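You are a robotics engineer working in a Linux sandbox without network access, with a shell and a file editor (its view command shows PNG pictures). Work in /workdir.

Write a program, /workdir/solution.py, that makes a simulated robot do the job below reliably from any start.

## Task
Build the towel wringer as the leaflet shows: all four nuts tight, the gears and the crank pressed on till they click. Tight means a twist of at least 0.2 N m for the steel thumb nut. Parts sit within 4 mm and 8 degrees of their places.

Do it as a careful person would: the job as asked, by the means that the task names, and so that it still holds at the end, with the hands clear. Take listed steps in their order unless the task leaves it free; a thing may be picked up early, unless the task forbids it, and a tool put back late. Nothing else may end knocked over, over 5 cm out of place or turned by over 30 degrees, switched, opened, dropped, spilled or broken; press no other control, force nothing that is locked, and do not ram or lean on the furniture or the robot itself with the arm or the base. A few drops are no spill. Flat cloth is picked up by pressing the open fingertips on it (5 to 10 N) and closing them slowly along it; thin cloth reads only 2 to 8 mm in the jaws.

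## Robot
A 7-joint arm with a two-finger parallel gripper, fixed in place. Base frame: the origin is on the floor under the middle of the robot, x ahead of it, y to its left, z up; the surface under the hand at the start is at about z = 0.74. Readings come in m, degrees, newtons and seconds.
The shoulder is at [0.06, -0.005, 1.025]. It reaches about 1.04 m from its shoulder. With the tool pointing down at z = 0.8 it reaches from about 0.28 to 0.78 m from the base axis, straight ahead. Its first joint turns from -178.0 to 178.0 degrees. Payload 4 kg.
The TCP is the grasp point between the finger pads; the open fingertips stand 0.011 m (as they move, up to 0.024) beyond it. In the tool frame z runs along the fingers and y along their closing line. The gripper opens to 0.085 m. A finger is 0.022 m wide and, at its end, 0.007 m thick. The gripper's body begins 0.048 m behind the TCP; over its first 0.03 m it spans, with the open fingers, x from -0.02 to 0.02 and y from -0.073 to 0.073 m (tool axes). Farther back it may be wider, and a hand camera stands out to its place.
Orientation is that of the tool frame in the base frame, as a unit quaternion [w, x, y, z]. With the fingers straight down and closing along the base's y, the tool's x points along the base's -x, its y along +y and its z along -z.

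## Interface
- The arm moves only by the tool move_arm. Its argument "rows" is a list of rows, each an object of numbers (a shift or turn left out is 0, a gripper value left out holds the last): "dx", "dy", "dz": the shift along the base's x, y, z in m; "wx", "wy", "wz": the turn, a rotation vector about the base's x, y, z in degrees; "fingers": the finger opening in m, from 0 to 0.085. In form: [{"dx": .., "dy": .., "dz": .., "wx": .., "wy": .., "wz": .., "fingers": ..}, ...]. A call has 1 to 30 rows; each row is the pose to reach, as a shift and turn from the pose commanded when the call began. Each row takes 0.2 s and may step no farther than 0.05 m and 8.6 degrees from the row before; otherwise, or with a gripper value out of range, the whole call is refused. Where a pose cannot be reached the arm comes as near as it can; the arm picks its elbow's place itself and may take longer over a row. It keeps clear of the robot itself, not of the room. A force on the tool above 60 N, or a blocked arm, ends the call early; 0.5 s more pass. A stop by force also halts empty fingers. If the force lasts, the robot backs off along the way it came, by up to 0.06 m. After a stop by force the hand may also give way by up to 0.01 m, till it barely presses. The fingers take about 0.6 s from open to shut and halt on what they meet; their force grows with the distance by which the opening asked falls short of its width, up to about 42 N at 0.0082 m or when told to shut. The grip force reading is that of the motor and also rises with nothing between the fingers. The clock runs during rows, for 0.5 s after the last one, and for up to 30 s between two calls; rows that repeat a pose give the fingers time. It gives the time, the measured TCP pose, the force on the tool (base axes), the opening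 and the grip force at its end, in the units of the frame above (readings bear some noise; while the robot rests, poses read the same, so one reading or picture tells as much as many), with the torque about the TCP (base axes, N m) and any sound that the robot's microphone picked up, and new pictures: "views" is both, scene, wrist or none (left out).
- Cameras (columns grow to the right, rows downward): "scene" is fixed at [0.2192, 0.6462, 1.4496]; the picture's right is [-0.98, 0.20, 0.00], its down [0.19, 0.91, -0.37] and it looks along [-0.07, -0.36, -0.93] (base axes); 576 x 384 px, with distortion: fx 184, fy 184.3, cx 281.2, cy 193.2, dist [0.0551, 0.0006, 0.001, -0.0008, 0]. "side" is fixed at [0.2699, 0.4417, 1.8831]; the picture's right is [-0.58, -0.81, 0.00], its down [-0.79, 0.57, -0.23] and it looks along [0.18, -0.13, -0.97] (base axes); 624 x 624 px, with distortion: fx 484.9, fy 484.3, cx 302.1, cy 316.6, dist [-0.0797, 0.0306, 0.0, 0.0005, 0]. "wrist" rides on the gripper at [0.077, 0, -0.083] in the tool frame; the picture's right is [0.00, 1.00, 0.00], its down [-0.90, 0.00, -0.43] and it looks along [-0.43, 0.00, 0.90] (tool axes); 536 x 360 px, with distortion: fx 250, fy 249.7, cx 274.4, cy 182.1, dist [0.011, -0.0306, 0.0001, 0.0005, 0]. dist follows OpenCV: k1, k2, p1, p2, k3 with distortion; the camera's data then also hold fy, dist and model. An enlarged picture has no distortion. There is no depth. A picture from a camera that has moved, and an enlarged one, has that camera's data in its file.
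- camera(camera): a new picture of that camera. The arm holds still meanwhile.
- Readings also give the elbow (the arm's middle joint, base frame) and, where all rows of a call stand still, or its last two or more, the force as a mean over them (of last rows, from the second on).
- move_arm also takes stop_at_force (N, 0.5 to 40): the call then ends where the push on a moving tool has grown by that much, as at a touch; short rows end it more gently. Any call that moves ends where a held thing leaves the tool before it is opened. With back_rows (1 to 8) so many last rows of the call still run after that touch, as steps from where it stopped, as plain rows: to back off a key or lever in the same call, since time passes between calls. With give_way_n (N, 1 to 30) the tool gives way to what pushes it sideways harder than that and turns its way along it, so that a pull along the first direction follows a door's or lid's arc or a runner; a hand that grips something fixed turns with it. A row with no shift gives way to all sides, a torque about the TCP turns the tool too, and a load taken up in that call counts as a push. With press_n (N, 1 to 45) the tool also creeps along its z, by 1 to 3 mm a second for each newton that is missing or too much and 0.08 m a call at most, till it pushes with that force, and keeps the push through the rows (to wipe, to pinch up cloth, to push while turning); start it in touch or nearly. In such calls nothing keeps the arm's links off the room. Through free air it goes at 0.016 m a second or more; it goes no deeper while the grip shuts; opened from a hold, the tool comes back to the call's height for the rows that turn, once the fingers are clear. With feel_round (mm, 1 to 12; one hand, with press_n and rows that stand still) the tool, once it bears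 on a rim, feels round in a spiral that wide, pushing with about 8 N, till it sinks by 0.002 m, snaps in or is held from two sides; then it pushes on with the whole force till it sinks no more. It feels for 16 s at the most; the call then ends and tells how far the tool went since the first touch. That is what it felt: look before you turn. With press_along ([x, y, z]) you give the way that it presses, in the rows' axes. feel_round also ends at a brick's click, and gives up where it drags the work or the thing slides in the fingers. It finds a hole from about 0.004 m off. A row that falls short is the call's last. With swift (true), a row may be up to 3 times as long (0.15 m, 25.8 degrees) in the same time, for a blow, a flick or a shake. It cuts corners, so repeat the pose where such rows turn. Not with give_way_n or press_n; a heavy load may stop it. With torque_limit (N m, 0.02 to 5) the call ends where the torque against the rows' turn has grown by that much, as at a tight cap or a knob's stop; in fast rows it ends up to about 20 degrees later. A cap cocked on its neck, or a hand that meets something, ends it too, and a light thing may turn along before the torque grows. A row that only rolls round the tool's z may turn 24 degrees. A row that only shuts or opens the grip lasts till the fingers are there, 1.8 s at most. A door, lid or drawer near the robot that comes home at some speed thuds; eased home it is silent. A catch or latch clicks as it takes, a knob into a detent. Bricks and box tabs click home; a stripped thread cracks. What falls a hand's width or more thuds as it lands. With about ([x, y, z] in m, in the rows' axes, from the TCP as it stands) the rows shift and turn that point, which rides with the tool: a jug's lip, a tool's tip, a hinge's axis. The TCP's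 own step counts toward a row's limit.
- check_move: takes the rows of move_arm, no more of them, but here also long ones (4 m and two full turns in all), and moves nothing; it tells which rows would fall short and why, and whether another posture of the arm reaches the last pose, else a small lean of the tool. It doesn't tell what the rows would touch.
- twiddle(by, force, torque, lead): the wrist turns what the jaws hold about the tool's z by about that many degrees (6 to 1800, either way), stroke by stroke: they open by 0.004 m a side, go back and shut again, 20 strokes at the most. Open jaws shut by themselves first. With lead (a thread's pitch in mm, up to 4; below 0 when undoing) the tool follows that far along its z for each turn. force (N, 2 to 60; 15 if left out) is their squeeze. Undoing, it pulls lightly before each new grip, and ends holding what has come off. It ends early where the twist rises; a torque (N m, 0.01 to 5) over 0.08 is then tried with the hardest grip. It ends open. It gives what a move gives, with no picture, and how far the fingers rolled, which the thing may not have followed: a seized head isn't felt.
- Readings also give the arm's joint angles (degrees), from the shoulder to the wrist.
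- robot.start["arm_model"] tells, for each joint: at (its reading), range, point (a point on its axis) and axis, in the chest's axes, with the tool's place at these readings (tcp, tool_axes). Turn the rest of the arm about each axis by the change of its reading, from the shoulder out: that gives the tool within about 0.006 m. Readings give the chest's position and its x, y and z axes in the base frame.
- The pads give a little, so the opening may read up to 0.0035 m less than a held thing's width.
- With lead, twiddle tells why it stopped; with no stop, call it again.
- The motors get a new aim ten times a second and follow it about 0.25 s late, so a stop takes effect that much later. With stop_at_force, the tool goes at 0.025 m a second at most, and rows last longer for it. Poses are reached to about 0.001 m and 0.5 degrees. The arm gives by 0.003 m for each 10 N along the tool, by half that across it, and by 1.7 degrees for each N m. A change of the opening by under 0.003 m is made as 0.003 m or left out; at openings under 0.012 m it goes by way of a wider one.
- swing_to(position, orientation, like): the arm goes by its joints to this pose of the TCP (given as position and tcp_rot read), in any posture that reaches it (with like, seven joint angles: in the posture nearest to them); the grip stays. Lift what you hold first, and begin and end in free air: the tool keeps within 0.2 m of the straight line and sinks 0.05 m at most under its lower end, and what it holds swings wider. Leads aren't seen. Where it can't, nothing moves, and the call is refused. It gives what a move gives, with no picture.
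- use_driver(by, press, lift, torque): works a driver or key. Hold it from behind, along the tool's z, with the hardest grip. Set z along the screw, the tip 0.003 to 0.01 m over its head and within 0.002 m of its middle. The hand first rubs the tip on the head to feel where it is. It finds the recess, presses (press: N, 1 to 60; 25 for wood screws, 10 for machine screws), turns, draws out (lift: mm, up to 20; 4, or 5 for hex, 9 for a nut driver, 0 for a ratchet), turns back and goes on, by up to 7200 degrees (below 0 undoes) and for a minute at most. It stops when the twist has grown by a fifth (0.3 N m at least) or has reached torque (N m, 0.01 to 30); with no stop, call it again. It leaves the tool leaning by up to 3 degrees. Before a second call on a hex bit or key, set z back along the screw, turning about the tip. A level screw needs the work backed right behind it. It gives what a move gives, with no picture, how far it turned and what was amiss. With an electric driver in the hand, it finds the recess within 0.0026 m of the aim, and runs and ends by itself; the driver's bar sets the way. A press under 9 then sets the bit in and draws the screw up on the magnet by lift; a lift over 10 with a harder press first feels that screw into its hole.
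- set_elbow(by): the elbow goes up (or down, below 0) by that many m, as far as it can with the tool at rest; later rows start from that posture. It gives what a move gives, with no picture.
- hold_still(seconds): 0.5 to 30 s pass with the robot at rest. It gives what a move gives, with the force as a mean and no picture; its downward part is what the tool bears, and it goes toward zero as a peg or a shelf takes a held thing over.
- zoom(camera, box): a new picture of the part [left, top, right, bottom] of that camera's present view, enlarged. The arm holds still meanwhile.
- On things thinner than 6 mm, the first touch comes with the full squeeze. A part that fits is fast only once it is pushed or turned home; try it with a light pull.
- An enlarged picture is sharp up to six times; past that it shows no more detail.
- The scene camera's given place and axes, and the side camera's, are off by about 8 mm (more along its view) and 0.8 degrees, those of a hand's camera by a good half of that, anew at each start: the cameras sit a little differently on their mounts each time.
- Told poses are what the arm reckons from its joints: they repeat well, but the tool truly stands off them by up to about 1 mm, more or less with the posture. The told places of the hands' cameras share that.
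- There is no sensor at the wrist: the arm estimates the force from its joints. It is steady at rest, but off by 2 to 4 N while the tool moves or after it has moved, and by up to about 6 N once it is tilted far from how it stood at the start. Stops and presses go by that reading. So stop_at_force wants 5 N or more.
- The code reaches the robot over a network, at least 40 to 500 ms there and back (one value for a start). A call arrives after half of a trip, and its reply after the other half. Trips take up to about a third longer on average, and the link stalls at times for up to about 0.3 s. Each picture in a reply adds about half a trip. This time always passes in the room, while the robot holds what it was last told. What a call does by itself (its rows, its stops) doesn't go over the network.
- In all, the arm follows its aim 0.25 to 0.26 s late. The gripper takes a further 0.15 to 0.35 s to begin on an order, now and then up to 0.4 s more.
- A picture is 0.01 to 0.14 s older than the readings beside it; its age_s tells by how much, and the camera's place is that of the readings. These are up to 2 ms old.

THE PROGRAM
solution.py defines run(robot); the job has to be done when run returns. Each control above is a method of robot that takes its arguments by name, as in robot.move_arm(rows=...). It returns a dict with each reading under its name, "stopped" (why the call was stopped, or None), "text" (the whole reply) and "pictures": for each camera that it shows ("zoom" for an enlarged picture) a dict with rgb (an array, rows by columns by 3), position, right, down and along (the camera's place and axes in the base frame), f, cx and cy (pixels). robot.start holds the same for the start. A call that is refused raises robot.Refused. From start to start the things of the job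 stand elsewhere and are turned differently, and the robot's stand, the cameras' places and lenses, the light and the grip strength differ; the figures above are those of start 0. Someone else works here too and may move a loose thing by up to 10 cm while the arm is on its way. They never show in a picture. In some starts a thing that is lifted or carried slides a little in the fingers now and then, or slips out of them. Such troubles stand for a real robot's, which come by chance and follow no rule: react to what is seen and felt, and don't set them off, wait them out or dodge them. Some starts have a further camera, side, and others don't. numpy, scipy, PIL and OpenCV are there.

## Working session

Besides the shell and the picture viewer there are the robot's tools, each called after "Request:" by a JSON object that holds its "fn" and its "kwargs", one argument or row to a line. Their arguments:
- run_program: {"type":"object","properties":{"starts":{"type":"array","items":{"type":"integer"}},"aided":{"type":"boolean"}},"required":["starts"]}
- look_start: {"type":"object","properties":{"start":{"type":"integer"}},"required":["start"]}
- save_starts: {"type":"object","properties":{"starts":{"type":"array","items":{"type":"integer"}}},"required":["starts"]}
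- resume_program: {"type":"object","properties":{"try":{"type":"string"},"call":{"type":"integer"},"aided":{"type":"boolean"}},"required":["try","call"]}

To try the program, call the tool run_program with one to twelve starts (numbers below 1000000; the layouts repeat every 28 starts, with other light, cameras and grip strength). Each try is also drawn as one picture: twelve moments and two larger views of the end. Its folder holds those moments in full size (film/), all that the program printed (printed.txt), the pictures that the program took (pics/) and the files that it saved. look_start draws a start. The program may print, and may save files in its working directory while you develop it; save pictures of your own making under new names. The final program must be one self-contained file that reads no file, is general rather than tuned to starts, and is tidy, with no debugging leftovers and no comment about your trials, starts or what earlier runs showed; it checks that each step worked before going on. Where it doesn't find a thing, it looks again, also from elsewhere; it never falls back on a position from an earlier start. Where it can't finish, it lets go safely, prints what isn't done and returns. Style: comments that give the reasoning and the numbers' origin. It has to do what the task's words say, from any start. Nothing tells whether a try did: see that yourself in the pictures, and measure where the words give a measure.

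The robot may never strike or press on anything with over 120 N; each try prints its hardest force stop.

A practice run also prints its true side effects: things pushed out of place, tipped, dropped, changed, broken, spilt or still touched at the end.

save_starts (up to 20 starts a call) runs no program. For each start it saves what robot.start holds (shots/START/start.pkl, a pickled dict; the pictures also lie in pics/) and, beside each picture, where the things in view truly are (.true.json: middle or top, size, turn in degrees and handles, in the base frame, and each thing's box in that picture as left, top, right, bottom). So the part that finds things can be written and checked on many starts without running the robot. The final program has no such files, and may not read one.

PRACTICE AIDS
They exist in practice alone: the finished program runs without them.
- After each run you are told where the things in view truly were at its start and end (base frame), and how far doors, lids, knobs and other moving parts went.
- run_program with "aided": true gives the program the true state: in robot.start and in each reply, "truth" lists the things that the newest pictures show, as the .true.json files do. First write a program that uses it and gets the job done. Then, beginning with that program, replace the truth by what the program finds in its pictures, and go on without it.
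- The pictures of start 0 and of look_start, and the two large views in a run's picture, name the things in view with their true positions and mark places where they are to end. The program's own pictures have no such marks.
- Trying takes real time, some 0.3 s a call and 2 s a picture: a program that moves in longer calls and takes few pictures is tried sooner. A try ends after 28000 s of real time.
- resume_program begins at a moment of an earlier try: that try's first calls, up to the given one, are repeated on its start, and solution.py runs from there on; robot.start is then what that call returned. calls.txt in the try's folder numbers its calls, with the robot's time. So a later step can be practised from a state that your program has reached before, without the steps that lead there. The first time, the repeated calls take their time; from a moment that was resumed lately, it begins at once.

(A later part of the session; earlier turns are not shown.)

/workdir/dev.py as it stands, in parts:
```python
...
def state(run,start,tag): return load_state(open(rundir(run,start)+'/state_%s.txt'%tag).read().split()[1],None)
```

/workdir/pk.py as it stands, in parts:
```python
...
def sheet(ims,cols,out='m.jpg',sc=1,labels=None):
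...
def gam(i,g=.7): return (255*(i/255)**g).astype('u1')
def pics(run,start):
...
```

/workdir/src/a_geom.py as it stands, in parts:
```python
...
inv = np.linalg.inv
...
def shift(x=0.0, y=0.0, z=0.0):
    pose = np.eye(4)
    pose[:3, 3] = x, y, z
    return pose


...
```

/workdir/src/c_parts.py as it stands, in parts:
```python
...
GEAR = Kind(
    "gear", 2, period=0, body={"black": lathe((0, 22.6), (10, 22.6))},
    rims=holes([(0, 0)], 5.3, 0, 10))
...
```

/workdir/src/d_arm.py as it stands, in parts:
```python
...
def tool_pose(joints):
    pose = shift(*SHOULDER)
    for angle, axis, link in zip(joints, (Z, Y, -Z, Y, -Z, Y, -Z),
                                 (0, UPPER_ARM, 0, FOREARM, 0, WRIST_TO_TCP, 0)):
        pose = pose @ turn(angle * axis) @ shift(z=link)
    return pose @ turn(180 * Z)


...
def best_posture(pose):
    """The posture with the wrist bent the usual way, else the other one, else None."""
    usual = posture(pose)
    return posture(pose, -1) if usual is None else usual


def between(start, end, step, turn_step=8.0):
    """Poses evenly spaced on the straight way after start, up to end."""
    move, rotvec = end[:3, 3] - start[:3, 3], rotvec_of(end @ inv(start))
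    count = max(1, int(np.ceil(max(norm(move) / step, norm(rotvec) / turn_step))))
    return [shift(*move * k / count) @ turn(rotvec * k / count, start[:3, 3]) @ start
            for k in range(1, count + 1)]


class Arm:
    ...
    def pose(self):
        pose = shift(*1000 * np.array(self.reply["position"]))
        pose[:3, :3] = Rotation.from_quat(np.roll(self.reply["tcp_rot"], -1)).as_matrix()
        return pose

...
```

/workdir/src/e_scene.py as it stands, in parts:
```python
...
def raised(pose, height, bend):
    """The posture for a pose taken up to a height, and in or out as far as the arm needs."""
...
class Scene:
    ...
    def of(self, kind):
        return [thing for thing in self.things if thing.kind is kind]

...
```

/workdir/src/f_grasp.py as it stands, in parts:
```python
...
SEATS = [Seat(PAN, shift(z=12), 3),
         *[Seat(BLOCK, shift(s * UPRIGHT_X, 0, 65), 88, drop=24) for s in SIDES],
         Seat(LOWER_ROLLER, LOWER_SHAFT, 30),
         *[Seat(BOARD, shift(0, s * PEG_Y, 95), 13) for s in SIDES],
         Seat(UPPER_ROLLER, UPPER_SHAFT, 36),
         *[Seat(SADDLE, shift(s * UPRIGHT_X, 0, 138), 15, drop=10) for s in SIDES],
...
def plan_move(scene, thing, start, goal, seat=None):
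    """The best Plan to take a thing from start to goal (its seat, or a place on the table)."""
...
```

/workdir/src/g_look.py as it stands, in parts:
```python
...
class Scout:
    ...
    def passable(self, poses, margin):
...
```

```bash
cd /workdir && cat src/i_build.py; cat devhead.py body.py rbody.py mk.sh res.py lg.sh ed.py dev.py pk.py
```

```text
# ---------------------------------------------------------------------------------------------
# Building the wringer.
# ---------------------------------------------------------------------------------------------

PITCH = 1.0     # mm; the studs are M6
TIGHT = 0.3     # N m: the 0.2 that is asked for, and the 0.1 by which the torque reading wavers
STROKE = 264    # degrees of one turning stroke, well inside the last joint's range


class Fitter(Handler):
    """Builds the parts in, checking each by eye, by feel and by ear."""

    def measure_frame(self, views, near):
        """Refine the frame's pose, above all near a point."""
        frame = self.scene.frame
        pose, support = fit(self.past(views, frame), FRAME.shape, frame.pose,
                            (1.5, 1.5, 0.01, 0.001, 0.001, 0.3), (3, 2, 1.2, 0.7), shift(*near))
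        shown = sum(len(match.points) for match in matches_of(views, FRAME.shape, pose, 1))
        log("frame", *[x for d in [shift(*-near) @ pose @ inv(frame.pose) @ shift(*near)] for x in (d[:2, 3], rotvec_of(d)[2:])], "%.2f" % support, shown)
        if shown > 30 and support < SURE:
            self.find_frame_again()
            raise Trouble("the frame was no longer where it had been seen")
        self.scene.move(frame, pose)

    def find_frame_again(self):
        frame = self.scene.frame
        bearing, radius = from_shoulder(frame.centre)
        views = []
        for aside in (15, -15):
            eye = around_shoulder(bearing + aside, max(430, radius - 70), self.scene.table + 440)
            self.travel(looking(eye, frame.centre - 30 * Z))
            views.append(self.picture())
        guesses = [frame.pose] + [pose for view in views
                                  for _, pose in scan(view, FRAME, shift(z=self.scene.table))]
        pose, support = max((fit(views, FRAME.shape, guess, ON_TABLE, (10, 6, 4, 2, 1.5))
                             for guess in guesses), key=itemgetter(1))
        log("frame again", (pose - frame.pose)[:3, 3], rotvec_of(pose @ inv(frame.pose)), support)
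        if support < SURE:
            raise Trouble("the frame is not to be seen")
        self.scene.move(frame, max(likes(FRAME, pose), key=lambda like: like[:, 0] @ frame.pose[:, 0]))

    def slide_frame(self, way):
        """Grip the frame, slide it through the given poses and look where it has come to stand."""
        arm, frame = self.arm, self.scene.frame
        steps = [pose @ inv(way[0]) for pose in way]
        grips = [inv(frame.pose) @ way[0] @ FRAME_GRASP.pose @ turn(roll * Z) for roll in (0, 180)]
        postures = [[posture(step @ frame.pose @ grip) for step in steps] for grip in grips]
        grip = grips[np.argmin([max(9 if joints is None else strain(joints) for joints in path)
                                for path in postures])]
        self.open_to(WIDE_OPEN)
        self.travel(frame.pose @ grip @ shift(z=-60))
        self.measure_frame([self.picture()], arm.pose[:3, 3])
        self.ease(frame.pose @ grip @ shift(z=-15))
        if self.feel(-15 * Z, 2) > 1.5:
            raise Trouble("the fingers met something on their way to the frame")
        arm.grip(0)
        if abs(arm.opening - FRAME_GRASP.width) < 3:
            tools = [step @ arm.aim for step in steps]
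            arm.follow([pose for start, end in zip(tools, tools[1:])
                        for pose in between(start, end, 3, 1.5)])
            self.scene.move(frame, shift(z=frame.pose[2, 3]) @ levelled(arm.pose @ inv(grip)))
        arm.grip(WIDE_OPEN)
        self.ease(arm.aim @ shift(z=-60))
        self.find_frame_again()

    def set_frame_handy(self):
        """Settle which end gets the gears; where neither can be worked at, slide the frame."""
        scene, frame = self.scene, self.scene.frame
        for _ in range(10):
            for spare, pose in itertools.product((40, 20, 0), likes(FRAME, frame.pose)):
                if handy(pose, spare):
                    return scene.move(frame, pose)      # what is in by now is alike end for end
            way, blocking = plan_slide(scene)
            log("slide", (way[-1] - way[0])[:3, 3], rotvec_of(way[-1] @ inv(way[0])), [t.kind.name for t in blocking])
            if blocking:
                self.clear_away(blocking[0], [(FRAME.rough, pose) for pose in way[2::2]])
            else:
                self.slide_frame(way)
        raise Trouble("the frame could not be brought within reach")

    def clear_away(self, thing, taken):
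        """Put a thing somewhere else than where the bodies taken are going to be."""
        crowded = copy.copy(self.scene)
        crowded.fixtures = crowded.fixtures + taken
        for pose in stopovers(crowded, thing, thing.kind.laid[::-1]):
            plan = plan_move(self.scene, thing, thing.pose, pose)
            if plan:
                self.take(plan)
                return self.put_down(plan.place)
        raise Trouble(f"a {thing.kind.name} is in the frame's way")

    def fetch(self, seat):
        """Get a part for a seat into the fingers, by way of the table if need be: its Station."""
        scene, kind = self.scene, seat.kind
        goal = scene.frame.pose @ seat.pose
        for _ in range(4):
            if all(thing.built_in is not None for thing in scene.of(kind)):
                self.open_to(WIDE_OPEN)
                self.survey([kind], fallen=True)
            loose = [thing for thing in scene.of(kind) if thing.built_in is None]
            if not loose:
                raise Trouble("it is nowhere to be seen")
            plans = [plan_move(scene, thing, thing.pose, goal, seat) for thing in loose]
            if any(plans):
                plan = min(filter(None, plans), key=first)
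                self.take(plan)
                return plan.place
            plan = next(filter(None, (plan_stopover(scene, thing, seat) for thing in loose)), None)
            if not plan:
                break
            log("stopover", plan.place.pose[:3, 3])
            self.take(plan)
            self.put_down(plan.place)
        raise Trouble("the hand can't get a fitting grip on it")

    def height(self, seat, pose):
        """How far out of its seat a part at this pose is."""
        return (inv(self.scene.frame.pose) @ pose - seat.pose)[:3, 3] @ seat.out

    def line_up(self, seat, place):
        """Bring the held part before its seat, judging both in the same pictures: its Station."""
        frame = self.scene.frame
        home = inv(frame.pose) @ place.pose

        def tool_at(before):
            return frame.pose @ shift(*(seat.entry + before) * seat.out) @ home @ inv(self.hold)

        # A nut hides its stud, so it is held beside it for the looks.
        aside = shift(-24 * (seat.kind is NUT))
        for before in (12, 5):
            if self.has_slid():
                place = self.place_for(frame.pose @ seat.pose, seat)
                if not place:
                    raise Trouble("it has slid too far in the fingers")
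                home = inv(frame.pose) @ place.pose
            if norm((tool_at(before) - self.arm.aim)[:3, 3]) > 30:
                self.travel(tool_at(30))
            self.ease(tool_at(before) @ aside)
            self.measure_frame(self.measure_hold(), apply(frame.pose @ home, seat.kind.shape.centre))
        self.ease(tool_at(3))
        return place

    def slide_in(self, seat, end):
        """Push the held part along its way till it is end mm from home; tells if it got there."""
        arm, out = self.arm, self.scene.frame.pose[:3, :3] @ seat.out

        def height():
            return self.height(seat, arm.pose @ self.hold)

        for _ in range(3):
            # Slowly where it may catch, faster in between, and slowly again at the end.
            for mark, step in ((seat.entry - 6, 1), (end + 5, 3), (end, 1)):
                if end <= mark < height() - 0.5 and self.feel((mark - height()) * out, step) > 2.5:
                    break
            log("slid to %.1f of %.1f" % (height(), end))
            if height() < end + 3.5:
                return True
            early = height() - seat.entry
            if early > 1.2:
                # It stands out of the fingers farther than was thought, which also misled the eye.
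                self.hold = self.gripped = shift(*-early * out @ arm.pose[:3, :3]) @ self.gripped
                return False
            before = height()
            arm.follow([arm.aim] * 3, press_n=8, feel_round=3, press_along=(-out).tolist())
            log("FELT to %.1f" % height())
            if height() > before - 1.5:
                break
        return False

    def press_on(self, out):
        """Press harder and harder till it clicks; from about 30 N on, the frame would slide."""
        for force in (10, 14, 18, 22, 27):
            self.arm.follow([self.arm.aim] * 10, press_n=force, press_along=(-out).tolist())
            if "snap" in self.arm.heard or "click" in self.arm.heard:
                return True
        return False

    def insert(self, seat, place):
        """Put the held part into its seat and let go of it."""
        arm, thing, frame = self.arm, self.held, self.scene.frame
        for _ in range(3):
            place = self.line_up(seat, place)
            out, arm.heard = frame.pose[:3, :3] @ seat.out, ""
            # A part that is not dropped is aimed a little past its place, so that it is felt to bear.
            there = self.slide_in(seat, place.drop or seat.thread - 1.5)
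            if seat.kind in (GEAR, CRANK):
                there = self.height(seat, arm.pose @ self.hold) < 8 and self.press_on(out)
            if there:
                break
            self.check_grip()
            self.feel((seat.entry + 12 - self.height(seat, arm.pose @ self.hold)) * out, 3, 20)
        else:
            raise Trouble("it does not go in")
        self.let_go(place.play)
        thing.built_in = min(likes(seat.kind, seat.pose),
                             key=lambda like: norm(rotvec_of(inv(frame.pose @ like) @ thing.pose)))
        thing.pose = frame.pose @ thing.built_in
        if not seat.thread:
            self.ease(shift(*45 * out) @ arm.aim)
        return thing

    def screw_down(self, seat, nut):
        """Run a nut down its stud in long strokes, then try it with the torque."""
        arm, frame = self.arm, self.scene.frame
        upright = turn(from_shoulder(nut.centre)[0] * Z) @ FINGERS_DOWN
        opening, left = self.grasp.width + 9, seat.thread

        def tool_at(roll):
            # The fingertips end 3.5 mm above the nut's foot, which keeps them off the bridge.
            foot = apply(frame.pose @ seat.pose, left * Z)[2]
            return shift(*nut.pose[:2, 3], foot + 3.5 + fingertip(24)) @ upright @ turn(roll * Z)

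        def roll(by, opening, **options):
            return arm.follow([arm.aim @ turn(angle * Z) for angle in
                               (*np.linspace(0, by, int(abs(by) / 22.1) + 2), by)], opening, **options)

        def go_to(angle):
            self.freely(roll(angle - rotvec_of(inv(upright) @ arm.aim)[2], opening))
            self.ease(tool_at(angle))

        def measure():
            # Two looks from opposite sides give its axis and its height.
            nut.pose, views = frame.pose @ seat.pose @ shift(z=left), []
            for angle in (90, -90):
                self.freely(roll(angle - rotvec_of(inv(upright) @ arm.aim)[2], opening))
                views.append(self.picture(nut.centre, 25))
            nut.pose, support = fit(self.past(views, nut), NUT.shape, nut.pose,
                                    (1.5, 1.5, 3, 0.1, 0.1, 0.1), (4, 3, 2, 1.2, 0.8))
            log("nut at", (inv(frame.pose @ seat.pose) @ nut.pose)[:3, 3], support)
            if support < SURE or norm((inv(frame.pose @ seat.pose) @ nut.pose)[:2, 3]) > 3:
                raise Trouble("it is not on its stud")
            return self.height(seat, nut.pose)

        left = measure()
        for _ in range(4):
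            for _ in range(int(max(left + 0.3, 0) / PITCH * 360 / STROKE) + 1):
                left = max(0, left - PITCH * STROKE / 360)
                go_to(-STROKE / 2)
                if roll(STROKE, 0, torque_limit=1.5 * TIGHT) and left < 1.5:
                    break
            go_to(-90)
            tight = arm.call("twiddle", by=360, torque=TIGHT, lead=PITCH)
            go_to(90)
            left = measure()
            if tight and left < 1.5:
                return self.ease(shift(z=30) @ arm.aim)
        raise Trouble("it does not get tight")

    def inspect(self, seat, thing):
        """Whether a part sits in its place, judged from where it shows well."""
        arm, shape = self.arm, thing.kind.shape

        def merit(pose, joints):
            self.lens.pose, self.lens.hand = pose @ CAMERA, hand_bodies(pose, arm.opening)[:1]
            seen = self.past([self.lens], thing)[0].sees(self.lens.trace(thing.kind.rough, thing.pose)[0])
            return min(seen.mean(), 0.6) - np.abs(joints - arm.joints).max() / 600

        options = [(merit(arm.aim, arm.joints) + 0.1, arm.aim)]
        for side, slope, roll in itertools.product(range(0, 360, 30), (40, 60, 80), (0, 60, -60)):
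            way = (self.scene.frame.pose @ turn(side * Z) @ turn(-slope * Y))[:3, 0]
            pose = looking(thing.centre + (235 + shape.radius / 2) * way, thing.centre, roll)
            if posture(pose) is not None:
                options.append((merit(pose, posture(pose)), pose))
        pose = next(pose for _, pose in sorted(options, key=first, reverse=True)
                    if pose is arm.aim or self.passable([pose], 20))
        if pose is not arm.aim:
            self.travel(pose)
        pose, support, _ = self.close_up(thing, (), (1, 1, 2, 1, 1, 1), (3, 2, 1.2, 0.8))
        # The task allows 4 mm and 8 degrees.
        return (support > SURE and norm((pose - thing.pose)[:3, 3]) < 3.8
                and norm(rotvec_of(pose @ inv(thing.pose))) < 6)

    def build_in(self, seat):
        thing = self.insert(seat, self.fetch(seat))
        if seat.thread:
            self.screw_down(seat, thing)
        elif not self.inspect(seat, thing):
            log("NOT SEATED")

    def recover(self):
        """After a trouble: have the fingers empty and clear, and know where the part is."""
        arm, thing = self.arm, self.held
        if self.holding():
            self.put_down()
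        elif thing:
            self.let_go(8)
            self.ease(arm.aim @ shift(z=-30))
            self.find_again(thing)

    def persist(self, step, *arguments):
        """Do a step, starting it afresh after a trouble."""
        for left in range(5, -1, -1):
            try:
                self.recover()
                return step(*arguments)
            except Trouble as trouble:
                log("TROUBLE", trouble)
                if not left:
                    raise

    def look_round(self):
        scene = self.scene
        if not scene.frame:
            self.find_frame()
        self.survey()
        scene.extent = cv2.convexHull(np.float32([thing.centre[:2] for thing in scene.things]))
        log("missing", [kind.name for kind in self.missing()])

    def stand_clear(self):
        if self.holding():
            self.put_down()
        self.held = None
        self.travel(self.overview(from_shoulder(self.arm.pose[:3, 3])[0], 450))


# ---- development only ----
import pickle, time, traceback
np.set_printoptions(precision=2,suppress=True,linewidth=220)
LOG=open('log.txt','w')
def log(*a): print(*a,file=LOG,flush=True)
SKIP=('stopped','text','time_s','position','tcp_rot','wrist_force','torque','width','grasp_force','elbow','chest position','chest axes','truth','pictures',"joints allow a turn about the tool's z of",'arm_model','joint angles')
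class Rec:
    def __init__(s,r): s.r=r;s.start=r.start;s.Refused=r.Refused;s.n=0;s.meta=[];s.last=r.start;s.t0=time.time()
    def __getattr__(s,name):
        def f(**kw):
            s.n+=1;k={a:(len(b) if a=='rows' else np.round(b,2).tolist() if isinstance(b,(list,float)) else b) for a,b in kw.items() if a not in('position','orientation','camera','box')}
            try: r=getattr(s.r,name)(**kw)
            except s.Refused as e: log('  #%d'%s.n,name,k,'REFUSED',e);raise
            if name in('camera','zoom'):
                c={a:b for a,b in list(r['pictures'].values())[0].items() if a!='rgb'}
                c.update(p=np.array(s.last['position']),R=Rotation.from_quat(np.roll(s.last['tcp_rot'],-1)).as_matrix(),width=s.last['width'],truth=r.get('truth'),call=s.n,name=name)
                s.meta.append(c);pickle.dump(s.meta,open('meta.pkl','wb'));log('  #%d'%s.n,name,'pic',len(s.meta)-1)
            else:
                s.last=r
                log('  #%d'%s.n,name,k,'t',r['time_s'],np.array(r['position'])*1e3,'F',r['wrist_force'],'w %.1f'%(r['width']*1e3),r['grasp_force'],'q',np.round(r['joint angles']).astype(int).tolist(),r['stopped'] or '',{a:b for a,b in r.items() if a not in SKIP} or '')
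            return r
        return f
import base64, io, zlib
NAMED={k.name:k for k in KINDS};NAMED.update({'fx'+k.name:s for k,s in FIXTURES.items()});NAMED.update({'seat%d'%i:s for i,s in enumerate(SEATS)})
def dump_state(w):
    class P(pickle.Pickler):
        def persistent_id(s,o):
            if o is w.robot:return 'robot'
            if isinstance(o,type) and globals().get(o.__name__) is o and o.__module__==Thing.__module__:return 'cls'+o.__name__
            for n,k in NAMED.items():
                if k is o:return n
    w.lens.rgb=None
    b=io.BytesIO();P(b).dump(w);return base64.b64encode(zlib.compress(b.getvalue())).decode()
def load_state(s,robot):
    class U(pickle.Unpickler):
        def persistent_load(s,n):return robot if n=='robot' else globals().get(n[3:],Fitter) if n.startswith('cls') else NAMED[n]
    return U(io.BytesIO(zlib.decompress(base64.b64decode(s)))).load()
def checkpoint(w,tag):
    open('state_%s.txt'%tag,'w').write('%d %s'%(w.robot.n,dump_state(w)));log('== checkpoint',tag,'call',w.robot.n,'real %.0f'%(time.time()-w.robot.t0))
def job(w,first_seat=-1,last=19):
    try:
        if first_seat<0: w.persist(w.look_round);checkpoint(w,'survey')
        for i in range(max(first_seat,0),last):
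            if i==1: w.persist(w.set_frame_handy);checkpoint(w,'handy')
            w.persist(w.build_in,SEATS[i]);checkpoint(w,'s%d'%i)
        w.stand_clear();w.picture();log('ALL DONE')
    except Exception: log(traceback.format_exc())
def run(robot): job(Fitter(Rec(robot)))
def run(robot):
    w=resume(robot);w.arm.heard='';job(w,13)
cd /workdir; cat src/*.py devhead.py body.py > solution.py
import sys,glob
# usage: res.py run start tag  -> builds solution.py that resumes there
d=glob.glob('/workdir/runs/%03d_start%s*'%(int(sys.argv[1]),sys.argv[2]))[0]
n,s=open(d+'/state_%s.txt'%sys.argv[3]).read().split()
src=''.join(open(f).read() for f in sorted(glob.glob('/workdir/src/*.py'))+['/workdir/devhead.py','/workdir/body.py'])
src+='\nSTATE=%r\ndef resume(robot):\n    robot=Rec(robot);robot.n=%s;w=load_state(STATE,robot);w.__class__=globals().get("Dev",Fitter);return w\n'%(s,n)+open('/workdir/rbody.py').read()
open('/workdir/solution.py','w').write(src);compile(src,'s','exec');print(d.split('/')[-1],n)
# usage: lg.sh run [start] : compact log
d=$(ls -d /workdir/runs/$(printf %03d $1)_start${2:-*} | head -1)
sed -E "s/ q \[[^]]*\]//; s/move_arm/mv/; s/'stop_at_force'/saf/; s/\{'rows': /{/; s/\{'like': [^}]*\}//; s/.mean force.: \[[^]]*\]//; s/; the commanded pose is now the measured one.*//; s/the force on the tool changed.*/touch/; s/ +/ /g" $d/log.txt | cut -c1-${W:-200}
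def sub(f,*pairs):
    p='/workdir/src/'+f if not f.startswith('/') else f
    import glob
    p=glob.glob(p+'*')[0];s=open(p).read()
    for a,b in zip(pairs[::2],pairs[1::2]):
        if isinstance(a,tuple):
            i=s.index(a[0]);j=s.index(a[1],i) if a[1] else len(s);s=s[:i]+b+s[j:]
        else:
            assert s.count(a)==1,(s.count(a),a);s=s.replace(a,b)
    open(p,'w').write(s)
from pk import *
import time
for f in sorted(glob.glob('/workdir/src/*.py')): exec(compile(open(f).read(),f,'exec'))
np.set_printoptions(precision=2,suppress=True,linewidth=200)
def tool(c):
    T=shift(*c['p']*1000);T[:3,:3]=c['R'];return T
def draw(v,items,sc=1,col=(255,0,255),im=None):
    if im is None: im=cv2.resize(gam(v.rgb),None,fx=sc,fy=sc,interpolation=cv2.INTER_CUBIC)
    for sh,T in items:
        P,px,_=v.trace(sh,T)
        for p in px[v.sees(P)]:
            x,y=np.round((p+.5)*sc-.5).astype(int);im[y,x]=col
            if sc>1: im[y,x+1]=col
    return im
exec(open('/workdir/devhead.py').read().replace("open('log.txt','w')","sys.stdout"))
def state(run,start,tag): return load_state(open(rundir(run,start)+'/state_%s.txt'%tag).read().split()[1],None)
import sys,glob,pickle,os,numpy as np,cv2
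def rundir(run,start=None): return sorted(glob.glob(f'/workdir/runs/{int(run):03d}_start'+('*' if start is None else str(start))))[0]
def load(run,i,start=None): return pickle.load(open(rundir(run,start)+f'/c{i:03d}.pkl','rb'))
def sheet(ims,cols,out='m.jpg',sc=1,labels=None):
    if os.path.exists(out):os.remove(out)
    h=max(i.shape[0] for i in ims);w=max(i.shape[1] for i in ims);L=[]
    for k,i in enumerate(ims):
        m=np.zeros((h,w,3),'u1');m[:i.shape[0],:i.shape[1]]=i
        if sc!=1:m=cv2.resize(m,None,fx=sc,fy=sc,interpolation=cv2.INTER_AREA if sc<1 else cv2.INTER_CUBIC)
        if labels is not None:cv2.putText(m,str(labels[k]),(3,14),0,.5,(255,255,0),1)
        L.append(m)
    L+=[L[0]*0]*(-len(L)%cols)
    cv2.imwrite(out,np.vstack([np.hstack(L[i:i+cols]) for i in range(0,len(L),cols)])[...,::-1],[1,93])
def gam(i,g=.7): return (255*(i/255)**g).astype('u1')
def pics(run,start):
    d=rundir(run,start);M=pickle.load(open(d+'/meta.pkl','rb'))
    F=sorted([f for f in glob.glob(d+'/pics/*.png') if ('wrist' in f or 'zoom' in f)],key=lambda f:int(os.path.basename(f).split('_')[0]))[-len(M):]
    class P(dict):
        def __missing__(s,k):
            if k!='rgb':raise KeyError(k)
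            return cv2.imread(s['file'])[...,::-1].copy()
    return [P(m,file=f) for m,f in zip(M,F)]
```

```bash
cd /workdir && W=220 sh lg.sh 24 | head -150
```

```text
take thumb nut 0.2 [ 553.71 -138.94 747.6 ] [ 0. 0. 28.21] [ 0. 0. -1.] 14 0
 #498 mv {1} t 1296.1 [ 477.1 192.3 1008.7] F [-2.0, 0.0, -1.4] w 39.2 0.1 {}
 #499 swing_to t 1300.2 [ 553.7 -139.9 989.9] F [-0.9, 0.8, -0.8] w 39.2 0.2 
 #500 mv {13, saf: 15} t 1308.0 [ 554. -138.1 823.8] F [0.2, -0.4, 1.2] w 39.2 0.1 
 #501 zoom pic 0
close_up thumb nut [ 553.53 -139. 740.3 ] [-0.18 -0.06 0. ] [0. 0. 0.] 0.58 0.95
 #502 mv {3, saf: 15} t 1310.6 [ 552.9 -138.4 803.6] F [1.1, -0.5, 0.4] w 39.2 0.1 
 #503 mv {10, saf: 7} t 1313.4 [ 554. -138.7 768.5] F [-1.4, -0.8, 1.4] w 39.2 0.1 
feel [ -0.02 0.05 -35. ] left -0.0
 #504 zoom pic 1
close_up thumb nut [ 553.27 -138.65 740.3 ] [-0.26 0.35 0. ] [ 0. 0. -0.02] 0.52 0.25
 #505 mv {1} t 1315.5 [ 554.1 -138.8 768.8] F [-1.3, -0.8, 1.4] w 26.0 32.3 {}
gripped thumb nut 26.0 [-0.49 0.72 0.28]
 #506 mv {5, saf: 20} t 1317.5 [ 553.8 -138.7 776.9] F [-1.6, -0.8, -1.0] w 26.0 31.3 
feel [0. 0. 8.] left -0.4
 #507 mv {4, saf: 15} t 1319.8 [ 553.5 -138.6 807. ] F [-0.8, 1.0, -1.5] w 26.0 32.4 
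 #508 zoom pic 2
hold [-0.2 0.2 0. ] [-0. 0. 0.] 0.51 [-0.3 0.3 0.3] [ 0.1 -5.4 0. ] 0.67 SLID
 #509 mv {9} t 1323.3 [ 553.3 -138.6 960.8] F [-0.2, -0.9, 0.7] w 26.0 31.8 
 #510 swing_to t 1328.1 [ 534.2 190.1 1001.2] F [1.3, -1.6, -1.3] w 26.0 31.9 
 #511 mv {4, saf: 15} t 1330.4 [518.3 171.9 980.8] F [1.1, 0.9, -0.7] w 26.0 31.9 
 #512 zoom pic 3
hold [ 0.1 -0.1 -0. ] [-0.1 0.2 -0. ] 0.63 [ 1.1 -0.1 -1.3] [-0.6 1.1 0. ] 0.66 
frame [-0.97 -0.33] [0.11] 0.38 151
 #513 mv {3, saf: 15} t 1332.8 [520.6 168.5 973.5] F [-1.0, 0.2, -1.0] w 26.0 31.8 
 #514 zoom pic 4
hold [ 0.1 -0.2 -0. ] [-0.1 0.2 -0. ] 0.59 [ 1.4 -0.4 -1.7] [-0.4 1.6 -0. ] 0.63 
frame [0.11 0.51] [0.07] 0.48 94
 #515 mv {3, saf: 15} t 1335.6 [533.4 189.6 974. ] F [-0.5, -2.1, -2.7] w 26.0 31.9 
 #516 mv {10, saf: 7} t 1338.2 [533.2 189.1 970.5] F [-0.1, -1.6, -0.6] w 26.0 32.1 stopped in row 8: touch
 #517 mv {7, saf: 7} t 1340.3 [533.2 189.1 970.5] F [-0.2, -1.7, -0.7] w 26.0 31.9 stopped in row 6: touch
feel [-0. 0. -8.91] left 5.3
slid to 13.4 of 4.5
 #518 mv {3, 'press_n': 8, 'feel_round': 3, 'press_along': [-0.0, 0.0, -1.0]} t 1347.0 [532.7 188.3 961.9] F [-0.6, -0.7, 1.1] w 26.0 31.6 stopped in row 3: it sank and bears again, or is held from two sides
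FELT to 4.8
slid to 4.8 of 4.5
 #519 mv {1} t 1348.5 [532.7 188.3 961.9] F [-0.4, -0.7, 0.8] w 34.0 0.1 {}
 #520 mv {8} t 1351.6 [533.1 188.2 961.4] F [1.2, -1.2, -0.7] w 34.0 0.0 
 #521 zoom pic 5
 #522 mv {11} t 1355.7 [532.8 187.9 961.8] F [0.1, -1.4, 1.5] w 34.0 0.1 
 #523 zoom pic 6
nut at [-0.19 0.2 7.12] 0.5386297310977639
 #524 mv {4} t 1358.2 [532.7 188.7 961.5] F [0.2, 0.3, 0.7] w 34.0 0.0 
 #525 mv {2, saf: 15} t 1359.5 [534.2 190.7 961.8] F [-0.2, -0.2, 0.1] w 34.0 0.0 
 #526 mv {14, 'torque_limit': 0.45} t 1364.8 [534.2 190.6 961.9] F [-0.6, -1.7, 0.2] w 25.6 32.0 
 #527 mv {14} t 1370.1 [534. 190.2 962.1] F [-0.8, 0.9, 0.5] w 34.4 0.1 
 #528 mv {2, saf: 15} t 1371.4 [533.9 190.4 962.3] F [-0.8, 1.0, 0.4] w 34.4 0.0 
 #529 mv {14, 'torque_limit': 0.45} t 1376.8 [534.2 190.5 962.1] F [-1.7, -1.7, -0.2] w 26.0 31.6 
 #530 mv {14} t 1382.1 [534.4 189.6 961.2] F [-0.2, -0.5, -1.0] w 34.9 0.1 
 #531 mv {2, saf: 15} t 1383.4 [534.4 190. 960.6] F [-0.5, -0.9, -0.4] w 34.9 0.1 
 #532 mv {14, 'torque_limit': 0.45} t 1388.7 [534.5 190.9 960.4] F [-2.5, 1.2, 0.1] w 26.0 31.6 
 #533 mv {14} t 1393.8 [534.4 189.5 960.3] F [-0.7, -0.4, 1.3] w 34.9 0.1 
 #534 mv {2, saf: 15} t 1395.2 [534.5 189.8 959.7] F [-0.9, -0.6, 1.6] w 34.9 0.1 
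 #535 mv {14, 'torque_limit': 0.45} t 1400.5 [534.2 190.1 959.3] F [-2.2, -1.0, 0.7] w 23.9 31.3 
 #536 mv {14} t 1405.8 [534.3 189.3 959.7] F [0.4, -1.4, 0.0] w 34.0 0.0 
 #537 mv {2, saf: 15} t 1407.1 [534.1 189.7 960. ] F [0.4, -1.5, 0.3] w 34.0 0.1 
 #538 mv {14, 'torque_limit': 0.45} t 1412.5 [534.3 190.6 958.8] F [-1.5, -1.7, 0.5] w 23.9 31.8 
 #539 mv {14} t 1417.8 [534.1 190.1 958.9] F [0.3, -1.7, 0.9] w 34.0 0.1 
 #540 mv {2, saf: 15} t 1419.0 [533.9 190.2 959.1] F [0.1, -1.8, 0.9] w 34.0 0.0 
 #541 mv {14, 'torque_limit': 0.45} t 1425.0 [534.1 190.1 958. ] F [0.0, -3.3, 0.3] w 23.9 31.9 
 #542 mv {14} t 1430.3 [533.7 190.4 958.3] F [0.1, -1.4, 0.8] w 34.4 0.0 
 #543 mv {2, saf: 15} t 1431.6 [533.8 190.5 957.3] F [0.4, -1.4, 0.8] w 34.4 0.1 
 #544 mv {14, 'torque_limit': 0.45} t 1436.9 [534.2 190.1 956.8] F [-1.4, -1.7, 0.7] w 23.9 32.0 
 #545 mv {14} t 1442.2 [534. 190.6 957.7] F [-0.4, -1.3, 0.6] w 34.4 0.2 
 #546 mv {2, saf: 15} t 1443.6 [534.1 190.5 956.9] F [-0.4, -1.4, 1.0] w 34.0 0.1 
 #547 mv {14, 'torque_limit': 0.45} t 1449.8 [534.1 190.2 956.5] F [-0.7, -0.3, 0.9] w 23.9 31.7 
 #548 mv {14} t 1455.8 [534.3 190.2 957.8] F [-1.0, -0.1, 0.0] w 34.0 0.1 
 #549 mv {2, saf: 15} t 1457.1 [534.1 190.6 956.6] F [-0.1, -0.3, 0.9] w 34.0 0.0 
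 #550 mv {14, 'torque_limit': 0.45} t 1459.5 [534.1 190.9 956.6] F [-1.3, -2.0, -0.2] w 23.9 31.9 stopped in row 5: the torque grew by the amount asked
 #551 mv {3} t 1461.4 [534.4 190.8 956.7] F [-1.7, 0.3, 0.7] w 34.4 0.0 
 #552 mv {2, saf: 15} t 1462.7 [534.4 190.9 956.8] F [-1.8, 0.2, 0.7] w 34.4 0.3 
 #553 twiddle {'by': 360, 'torque': 0.3, 'lead': 1.0} t 1474.8 [534.3 190.5 955.7] F [-1.4, 0.4, 0.3] w 38.4 0.1 the twist at the wrist rose to the torque asked for {, 'fingers rolled': 11.0, 'strokes': 2}
 #554 mv {10} t 1478.5 [534.2 190.1 956. ] F [-1.8, -0.3, -1.1] w 34.4 0.1 
 #555 mv {2, saf: 15} t 1479.8 [534.1 190.2 956.2] F [-1.9, -0.1, -1.1] w 34.4 0.0 
 #556 mv {3} t 1481.3 [534.1 190.2 956.2] F [-1.9, -0.3, -1.0] w 34.4 0.0 
 #557 zoom pic 7
 #558 mv {11} t 1485.3 [534.1 189.6 956.4] F [0.7, -0.7, -0.5] w 34.4 0.1 
 #559 zoom pic 8
nut at [-0.15 0.01 0.86] 0.5239456898740701
 #560 mv {3, saf: 15} t 1488.3 [534.2 190.5 986.6] F [-0.6, -0.8, -1.9] w 34.4 0.1 
== checkpoint s13 call 560 real 262
take thumb nut 0.4 [ 458.09 -186.84 747.6 ] [ 0. 0. 28.21] [ 0. 0. -1.] 14 0
 #561 mv {1} t 1489.7 [534.2 190.5 986.5] F [-0.6, -0.7, -1.9] w 39.2 0.0 {}
 #562 mv {2} t 1491.1 [534.1 190.4 990.4] F [-1.0, -0.7, -2.3] w 39.2 0.1 
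 #563 swing_to t 1497.0 [ 457.7 -186.9 990.3] F [0.0, 2.0, -0.2] w 39.2 0.0 
 #564 mv {13, saf: 15} t 1504.8 [ 458.1 -186.1 823.5] F [0.0, 0.7, 2.0] w 39.2 0.1 
 #565 zoom pic 9
close_up thumb nut [ 457.99 -186.76 740.3 ] [-0.09 0.08 0. ] [ 0. 0. -0.03] 0.56 0.87
 #566 mv {3, saf: 15} t 1507.3 [ 457.8 -186.5 803.5] F [0.9, -0.2, 1.2] w 39.2 0.1 
 #567 mv {10, saf: 7} t 1510.1 [ 458.3 -187.1 768.5] F [0.0, -0.8, 2.2] w 39.2 0.0 
feel [ -0. -0.01 -35. ] left -0.0
 #568 zoom pic 10
close_up thumb nut [ 457.84 -186.66 740.3 ] [-0.16 0.11 0. ] [ 0. 0. -0.05] 0.53 0.00
 #569 mv {1} t 1512.3 [ 458.5 -187.2 768.7] F [0.1, -0.7, 2.2] w 26.0 31.5 {}
gripped thumb nut 26.0 [-0.8 0.39 0.18]
 #570 mv {5, saf: 20} t 1514.1 [ 457.9 -186.8 776.4] F [-0.5, -1.0, -1.3] w 26.0 32.1 
feel [0. 0. 8.] left 0.1
 #571 mv {3, saf: 15} t 1516.5 [ 458.4 -186.9 807.1] F [-1.6, -2.0, -1.5] w 26.0 32.0 
 #572 zoom pic 11
hold [-0.3 0.2 0. ] [-0. 0. 0.] 0.51 [-0.4 0.3 0.5] [-0.4 -5.9 0. ] 0.67 SLID
 #573 mv {8} t 1519.8 [ 458.4 -186.9 930.4] F [0.1, -1.3, 0.9] w 26.0 31.7 
 #574 swing_to t 1526.0 [ 469.2 -7.8 1001.7] F [-0.2, -3.0, -0.3] w 26.0 31.7 
 #575 mv {4, saf: 15} t 1528.3 [457. -27.7 980.4] F [-0.3, -0.1, 1.3] w 26.0 32.0 
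 #576 zoom pic 12
hold [-0.2 -0.1 0. ] [-0. 0. -0.] 0.61 [-0.2 0. -0.1] [-0.9 -0.7 0. ] 0.62 
frame [0.18 0.16] [-0.07] 0.53 80
 #577 mv {2, saf: 15} t 1530.6 [457. -27.6 973.8] F [-0.9, 0.5, 3.3] w 26.0 31.9 
 #578 zoom pic 13
hold [0.4 0.1 0. ] [-0. 0. -0.] 0.61 [ 0.7 0.1 -0.5] [-0.5 -0. -0. ] 0.62 
frame [0.32 0.3 ] [-0.05] 0.53 80
 #579 mv {3, saf: 15} t 1533.4 [469.7 -7.5 973.8] F [-1.1, -1.7, 1.7] w 26.0 32.2 
 #580 mv {10, saf: 7} t 1535.9 [469.7 -7.9 970.5] F [-0.7, -1.2, 2.7] w 26.0 31.3 stopped in row 8: touch
 #581 mv {7, saf: 7} t 1537.9 [469.8 -8. 970.5] F [-0.4, -1.0, 2.5] w 26.0 31.9 stopped in row 5: touch
feel [-0. 0. -8.66] left 5.1
slid to 13.4 of 4.5
 #582 mv {3, 'press_n': 8, 'feel_round': 3, 'press_along': [-0.0, 0.0, -1.0]} t 1545.1 [468.7 -8.4 962.3] F [0.5, -1.9, 2.2] w 25.6 31.6 stopped in row 3: it sank and bears again, or is held from two sides
FELT to 5.1
 #583 mv {2, saf: 7} t 1546.4 [468.7 -8.4 962.2] F [0.0, -1.6, 2.4] w 25.6 31.9 
feel [-0. 0. -0.65] left 0.5
slid to 5.0 of 4.5
 #584 mv {1} t 1547.9 [468.5 -8.7 961. ] F [0.4, -1.2, 2.3] w 33.6 0.0 {}
 #585 mv {9} t 1551.2 [469.2 -8. 961.5] F [-1.6, -0.7, -0.4] w 33.6 0.1 
 #586 zoom pic 14
 #587 mv {11} t 1555.3 [468.7 -8.5 961.5] F [-1.9, 0.2, 1.9] w 33.6 0.0 
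 #588 zoom pic 15
nut at [-0.5 0.47 7.14] 0.5258221060576642
 #589 mv {4} t 1557.8 [469.2 -9. 961.7] F [-1.3, -0.6, 1.9] w 33.6 0.1 
 #590 mv {2, saf: 15} t 1559.9 [470.7 -7.3 961.3] F [0.0, -2.1, 1.0] w 33.6 0.1 
 #591 mv {14, 'torque_limit': 0.45} t 1565.2 [470.6 -6.4 961. ] F [-1.7, 3.3, 1.4] w 23.9 31.5 
 #592 mv {14} t 1570.2 [470.4 -7.3 961. ] F [0.6, -0.3, 0.5] w 34.4 0.0 
 #593 mv {2, saf: 15} t 1571.5 [470.3 -7.3 961.1] F [0.6, -0.2, 0.5] w 34.4 0.0 
 #594 mv {14, 'torque_limit': 0.45} t 1576.6 [470. -6.3 960.8] F [2.0, 0.0, -0.5] w 23.9 31.5 
 #595 mv {14} t 1581.9 [470. -7.8 960.7] F [-1.4, 1.8, 0.0] w 34.0 0.0 
 #596 mv {2, saf: 15} t 1583.2 [470.1 -7.6 960.8] F [-1.8, 1.5, -0.1] w 34.0 0.0 
 #597 mv {14, 'torque_limit': 0.45} t 1588.6 [470.1 -6.4 960.3] F [0.8, 1.7, 1.6] w 23.9 32.0 
 #598 mv {14} t 1593.6 [469.8 -7.4 960.1] F [0.0, -2.5, 0.5] w 34.0 0.1 
 #599 mv {2, saf: 15} t 1594.9 [469.6 -6.9 959.5] F [-0.4, -1.9, 0.4] w 34.0 0.0 
 #600 mv {14, 'torque_limit': 0.45} t 1600.1 [469.9 -6.5 959.1] F [-1.4, -2.4, 0.8] w 23.9 31.6 
 #601 mv {14} t 1605.0 [470. -7.4 959.2] F [-0.1, -3.1, -0.4] w 34.0 0.1 
 #602 mv {2, saf: 15} t 1606.3 [470. -7.3 959.4] F [-0.1, -3.0, -0.5] w 34.0 0.1 
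 #603 mv {14, 'torque_limit': 0.45} t 1611.3 [470.1 -6.6 958.8] F [-3.4, -1.5, 0.9] w 23.9 31.4 
 #604 mv {14} t 1616.3 [469.9 -7.1 959.2] F [-2.2, -1.5, 0.6] w 34.4 0.1 
 #605 mv {2, saf: 15} t 1617.7 [470. -6.9 958.3] F [-2.7, -1.4, 1.4] w 34.4 0.2 
 #606 mv {14, 'torque_limit': 0.45} t 1622.9 [470. -6.8 958. ] F [-3.9, -1.9, 1.0] w 23.9 31.5 
 #607 mv {14} t 1628.0 [469.9 -7.7 957.7] F [-2.3, -1.1, 1.4] w 34.0 0.1 
 #608 mv {2, saf: 15} t 1629.4 [469.9 -7.6 958. ] F [-2.2, -1.0, 1.6] w 34.0 0.1 
 #609 mv {14, 'torque_limit': 0.45} t 1634.6 [470.5 -6.2 957.5] F [0.5, 0.9, 0.3] w 23.9 31.7 
 #610 mv {14} t 1639.7 [469.6 -7.2 957.7] F [0.2, 0.0, -0.7] w 34.4 0.1 
 #611 mv {2, saf: 15} t 1641.0 [470. -6.8 956.1] F [0.4, -0.2, -0.8] w 34.0 0.0 
 #612 mv {14, 'torque_limit': 0.45} t 1646.6 [470. -6.8 955.8] F [-3.2, -3.2, 0.9] w 23.9 31.8 
```

```bash
cd /workdir && W=220 sh lg.sh 24 | tail -90; ls runs/024*; ls
```

```text
 #792 mv {5, saf: 15} t 2133.0 [ 492.8 -369.1 810. ] F [-2.2, -3.1, -3.4] w 52.4 0.0 
 #793 zoom pic 51
close_up gear [ 477.23 -402.39 740.3 ] [0.02 0.51 0. ] [-0. -0. 0.] 0.46 0.90
take gear 4.2 [ 477.23 -402.39 745.3 ] [ 0. -12.01 25.81] [ 0. 0.5 -0.87] 14 0
 #794 mv {1} t 2136.7 [ 492.6 -369.2 809.7] F [-2.2, -3.0, -3.4] w 58.4 0.0 {}
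 #795 mv {2, saf: 15} t 2137.9 [ 493. -366.6 813.8] F [-1.8, -3.0, -2.0] w 58.4 0.1 
 #796 zoom pic 52
close_up gear [ 477.22 -402.51 740.3 ] [-0.01 -0.12 0. ] [-0. 0. 0.] 0.47 0.94
 #797 mv {3, saf: 15} t 2140.5 [ 488.9 -375.4 796.8] F [-0.8, -1.6, 0.0] w 58.4 0.1 
 #798 mv {10, saf: 7} t 2143.4 [ 482.4 -391.6 765.7] F [-0.5, -1.1, 0.6] w 58.4 0.0 
feel [ -7.12 -15.99 -30.31] left -0.4
 #799 zoom pic 53
close_up gear [ 477.73 -402.58 740.3 ] [ 0.51 -0.07 0. ] [0. 0. 0.] 0.43 0.65
 #800 mv {1} t 2145.8 [ 482.6 -391.5 766.1] F [-0.3, -1.2, 0.7] w 41.6 31.9 {}
gripped gear 41.6 [ 0.09 -0.16 0.03]
 #801 mv {5, saf: 20} t 2147.7 [ 482.3 -391.5 774. ] F [0.2, -1.5, -1.4] w 41.6 31.9 
feel [0. 0. 8.] left 0.2
 #802 mv {3, saf: 15} t 2150.0 [ 482.2 -391.2 804. ] F [-0.6, -0.2, -1.7] w 41.6 31.8 
 #803 zoom pic 54
hold [ 0.3 0.1 -0. ] [-0. -0. -0.] 0.48 [0.1 0. 0.2] [-0.3 -3.4 -0. ] 0.50 
TROUBLE there is no free way
 #804 mv {2, saf: 15} t 2152.4 [ 482.1 -391.4 796.1] F [-1.1, -0.9, 1.9] w 41.6 32.0 
 #805 mv {3, saf: 15} t 2154.4 [ 482.7 -391.4 776.1] F [0.8, -1.5, 1.0] w 41.6 32.2 
 #806 mv {8, saf: 7} t 2156.9 [ 482.5 -391.9 766.5] F [0.7, -0.4, 3.2] w 41.6 31.6 
feel [ -0. -0. -10.5] left 1.0
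 #807 mv {1} t 2158.4 [ 482.7 -391.7 765.2] F [0.9, -0.9, 1.3] w 52.4 0.1 {}
 #808 mv {5, saf: 15} t 2161.6 [ 493. -368.7 808.6] F [-2.1, -1.5, -2.1] w 52.4 0.1 
 #809 zoom pic 55
close_up gear [ 477.95 -402.97 740.3 ] [ 0.73 -0.06 0. ] [-0. 0. 0.] 0.48 0.91
take gear 4.2 [ 477.95 -402.97 745.3 ] [ 0. -12.01 25.81] [ 0. 0.5 -0.87] 14 0
 #810 mv {1} t 2165.3 [ 492.8 -368.7 808.4] F [-2.1, -1.4, -2.1] w 58.4 0.0 {}
 #811 mv {2, saf: 15} t 2166.6 [ 494. -366.5 814.2] F [-1.3, -1.7, -2.8] w 58.4 0.1 
 #812 zoom pic 56
close_up gear [ 477.87 -402.82 740.3 ] [-0.08 0.15 0. ] [-0. -0. 0.] 0.47 0.94
 #813 mv {3, saf: 15} t 2169.1 [ 489.9 -376.5 796.3] F [-0.1, -0.7, 1.2] w 58.4 0.1 
 #814 mv {10, saf: 7} t 2172.0 [ 482.6 -391.8 766.4] F [0.1, -0.2, 0.4] w 58.4 0.0 
feel [ -7.12 -15.99 -30.31] left 0.3
 #815 zoom pic 57
close_up gear [ 477.82 -402.94 740.3 ] [-0.05 -0.12 0. ] [-0. 0. 0.] 0.44 0.69
 #816 mv {1} t 2174.7 [ 483. -391.7 766.6] F [-0.6, -0.3, 2.7] w 41.6 32.4 {}
gripped gear 41.6 [-0.05 0.15 0.6 ]
 #817 mv {5, saf: 20} t 2176.6 [ 483.2 -391.7 773.8] F [-0.4, -0.9, -3.0] w 41.6 31.7 
feel [0. 0. 8.] left 0.3
 #818 mv {3, saf: 15} t 2178.9 [ 482.9 -392.1 804. ] F [-0.8, -1.8, -2.2] w 41.6 31.6 
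 #819 zoom pic 58
hold [ 0.1 -0.1 -0. ] [-0. -0. -0.] 0.49 [-0.2 -0.2 0.1] [-0.2 -4.5 -0. ] 0.50 
TROUBLE there is no free way
 #820 mv {2, saf: 15} t 2181.4 [ 481.9 -391.6 797. ] F [0.0, -2.8, 0.9] w 41.6 31.6 
 #821 mv {3, saf: 15} t 2183.3 [ 482. -391.9 776.5] F [0.9, -0.6, 1.3] w 41.6 31.5 
 #822 mv {8, saf: 7} t 2185.8 [ 482.6 -391.9 766.7] F [1.2, -1.1, 1.5] w 41.6 31.5 
feel [ -0. -0. -10.5] left 0.6
 #823 mv {1} t 2187.3 [ 482.2 -391.3 766. ] F [1.2, -1.5, -1.4] w 52.4 0.0 {}
 #824 mv {5, saf: 15} t 2190.5 [ 493. -368.8 809.2] F [-1.0, -0.6, -2.1] w 52.4 0.1 
 #825 zoom pic 59
close_up gear [ 477.35 -403.02 740.3 ] [ 0.13 -0.12 0. ] [-0. -0. 0.] 0.48 0.90
take gear 4.2 [ 477.35 -403.02 745.3 ] [ 0. -12.01 25.81] [ 0. 0.5 -0.87] 14 0
 #826 mv {1} t 2194.2 [ 492.2 -368.2 809.1] F [-0.7, -1.6, -2.2] w 58.4 0.0 {}
 #827 mv {2, saf: 15} t 2195.4 [ 493.7 -366.7 813.5] F [-1.0, -1.2, -2.4] w 58.4 0.0 
 #828 zoom pic 60
close_up gear [ 477.48 -403.09 740.3 ] [ 0.13 -0.07 0. ] [ 0. -0. 0.] 0.47 0.94
 #829 mv {3, saf: 15} t 2197.9 [ 489.7 -376.4 796.4] F [-0.2, -0.8, 0.2] w 58.4 0.0 
 #830 mv {10, saf: 7} t 2201.0 [ 482.3 -392.2 765.8] F [-1.7, 0.1, 0.9] w 58.4 0.1 
feel [ -7.12 -15.99 -30.31] left -0.3
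 #831 zoom pic 61
close_up gear [ 477.49 -402.93 740.3 ] [0.01 0.16 0. ] [0. 0. 0.] 0.43 0.69
 #832 mv {1} t 2203.9 [ 482.6 -392.1 766.2] F [-1.8, 0.1, 0.9] w 41.6 31.9 {}
gripped gear 41.6 [-0.03 0.21 0.06]
 #833 mv {5, saf: 20} t 2205.9 [ 482.5 -392.1 774.3] F [-2.5, -1.0, -1.3] w 41.6 31.2 
feel [0. 0. 8.] left -0.2
 #834 mv {4, saf: 15} t 2208.2 [ 482.3 -391.9 804. ] F [-2.5, -0.5, -2.5] w 41.6 31.2 
 #835 zoom pic 62
hold [ 0.1 -0.1 -0. ] [-0. -0. -0.] 0.49 [ 0. -0.1 -0. ] [-0.4 -2.6 -0. ] 0.50 
TROUBLE there is no free way
Traceback (most recent call last):
 File "solution.py", line 1907, in job
 w.persist(w.build_in,SEATS[i]);checkpoint(w,'s%d'%i)
 ~~~~~~~~~^^^^^^^^^^^^^^^^^^^^^
 File "solution.py", line 1842, in persist
 return step(*arguments)
 File "solution.py", line 1821, in build_in
 thing = self.insert(seat, self.fetch(seat))
 File "solution.py", line 1729, in insert
 place = self.line_up(seat, place)
 File "solution.py", line 1684, in line_up
 self.travel(tool_at(30))
 ~~~~~~~~~~~^^^^^^^^^^^^^
 File "solution.py", line 1238, in travel
 raise Trouble("there is no free way")
<run_path>.Trouble: there is no free way

calls.txt
film
film.png
log.txt
meta.pkl
pics
printed.txt
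solution.py
state_s13.txt
state_s14.txt
state_s15.txt
state_s16.txt
ba.py
base0.py
body.py
dev.py
devhead.py
ed.py
fitframe.py
fitparts.py
lg.sh
log.txt
ls_truth.py
m.jpg
m1.jpg
m56_1.npy
m56_2.npy
mk.sh
mont.py
pics
pk.py
rbody.py
res.py
runs
shots
solution.py
src
start0
t.py
top0.jpg
top1.jpg
topv.py
```

```bash
cd /workdir && cat > t.py <<'E'
from dev import *
w=state(24,26,'s16');sc=w.scene;seat=SEATS[17]
g=[t for t in sc.of(GEAR) if t.built_in is None][0]
p=plan_move(sc,g,g.pose,sc.frame.pose@seat.pose,seat)
home=inv(sc.frame.pose)@p.place.pose
print(home, home@p.grasp.pose)
goal=sc.frame.pose@shift(*(seat.entry+30)*seat.out)@home@p.grasp.pose
print(best_posture(goal),best_posture(p.place.pose@p.grasp.pose))
w.held=g;w.hold=inv(p.grasp.pose);w.arm.reply['width']=.0416
print(w.passable([goal],1))
for h in sc.table+np.arange(70,520,30):
    o=raised(goal,h,np.sign(best_posture(goal)[5]))
    print(h,o, o is not None and (w.passable([tool_pose(o)],18),w.passable(between(tool_pose(o),goal,12),1)))
E
python t.py
```

```text
[[ -0.     0.     1.   113.  ]
 [ -0.94  -0.34   0.     0.  ]
 [  0.34  -0.94   0.   126.5 ]
 [  0.     0.     0.     1.  ]] [[ -0.5    0.    -0.87 138.81]
 [  0.3    0.94  -0.17   4.11]
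 [  0.81  -0.34  -0.47 137.79]
 [  0.     0.     0.     1.  ]]
[  53.29   70.6     0.     46.1  -138.07 -110.08   19.76] [  51.19   65.5     0.     58.54 -138.08 -103.41   16.06]
True
810.3 [  53.29   70.6     0.     46.1  -138.07 -110.08   19.76] (True, True)
840.3 [  53.29   70.6     0.     46.1  -138.07 -110.08   19.76] (True, True)
870.3 [  53.29   70.6     0.     46.1  -138.07 -110.08   19.76] (True, True)
900.3 [  53.29   68.78    0.     45.97 -137.58 -111.53   21.17] (True, True)
930.3 [  53.29   62.48    0.     54.73 -138.2  -109.7    19.4 ] (False, True)
960.3 [  53.29   56.69    0.     61.88 -138.51 -108.68   18.44] (False, True)
990.3 [  53.29   54.59    0.     60.46 -137.66 -111.31   20.95] (False, True)
1020.3 [  53.29   47.22    0.     70.26 -138.26 -109.5    19.21] (True, False)
1050.3 [  53.29   37.83    0.     83.1  -139.01 -106.91   16.81] (True, False)
1080.3 [  53.29   35.85    0.     80.67 -138.03 -110.22   19.9 ] (True, False)
1110.3 None False
1140.3 None False
1170.3 None False
1200.3 None False
1230.3 None False
```

```bash
cd /workdir && cat > t.py <<'E'
from dev import *
P=pics(24,26)
sheet([gam(P[i]['rgb']) for i in (0,1,2,3,4,5,6,7,8)],3,labels=range(9))
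E
python t.py
```

```text
(no output)
```

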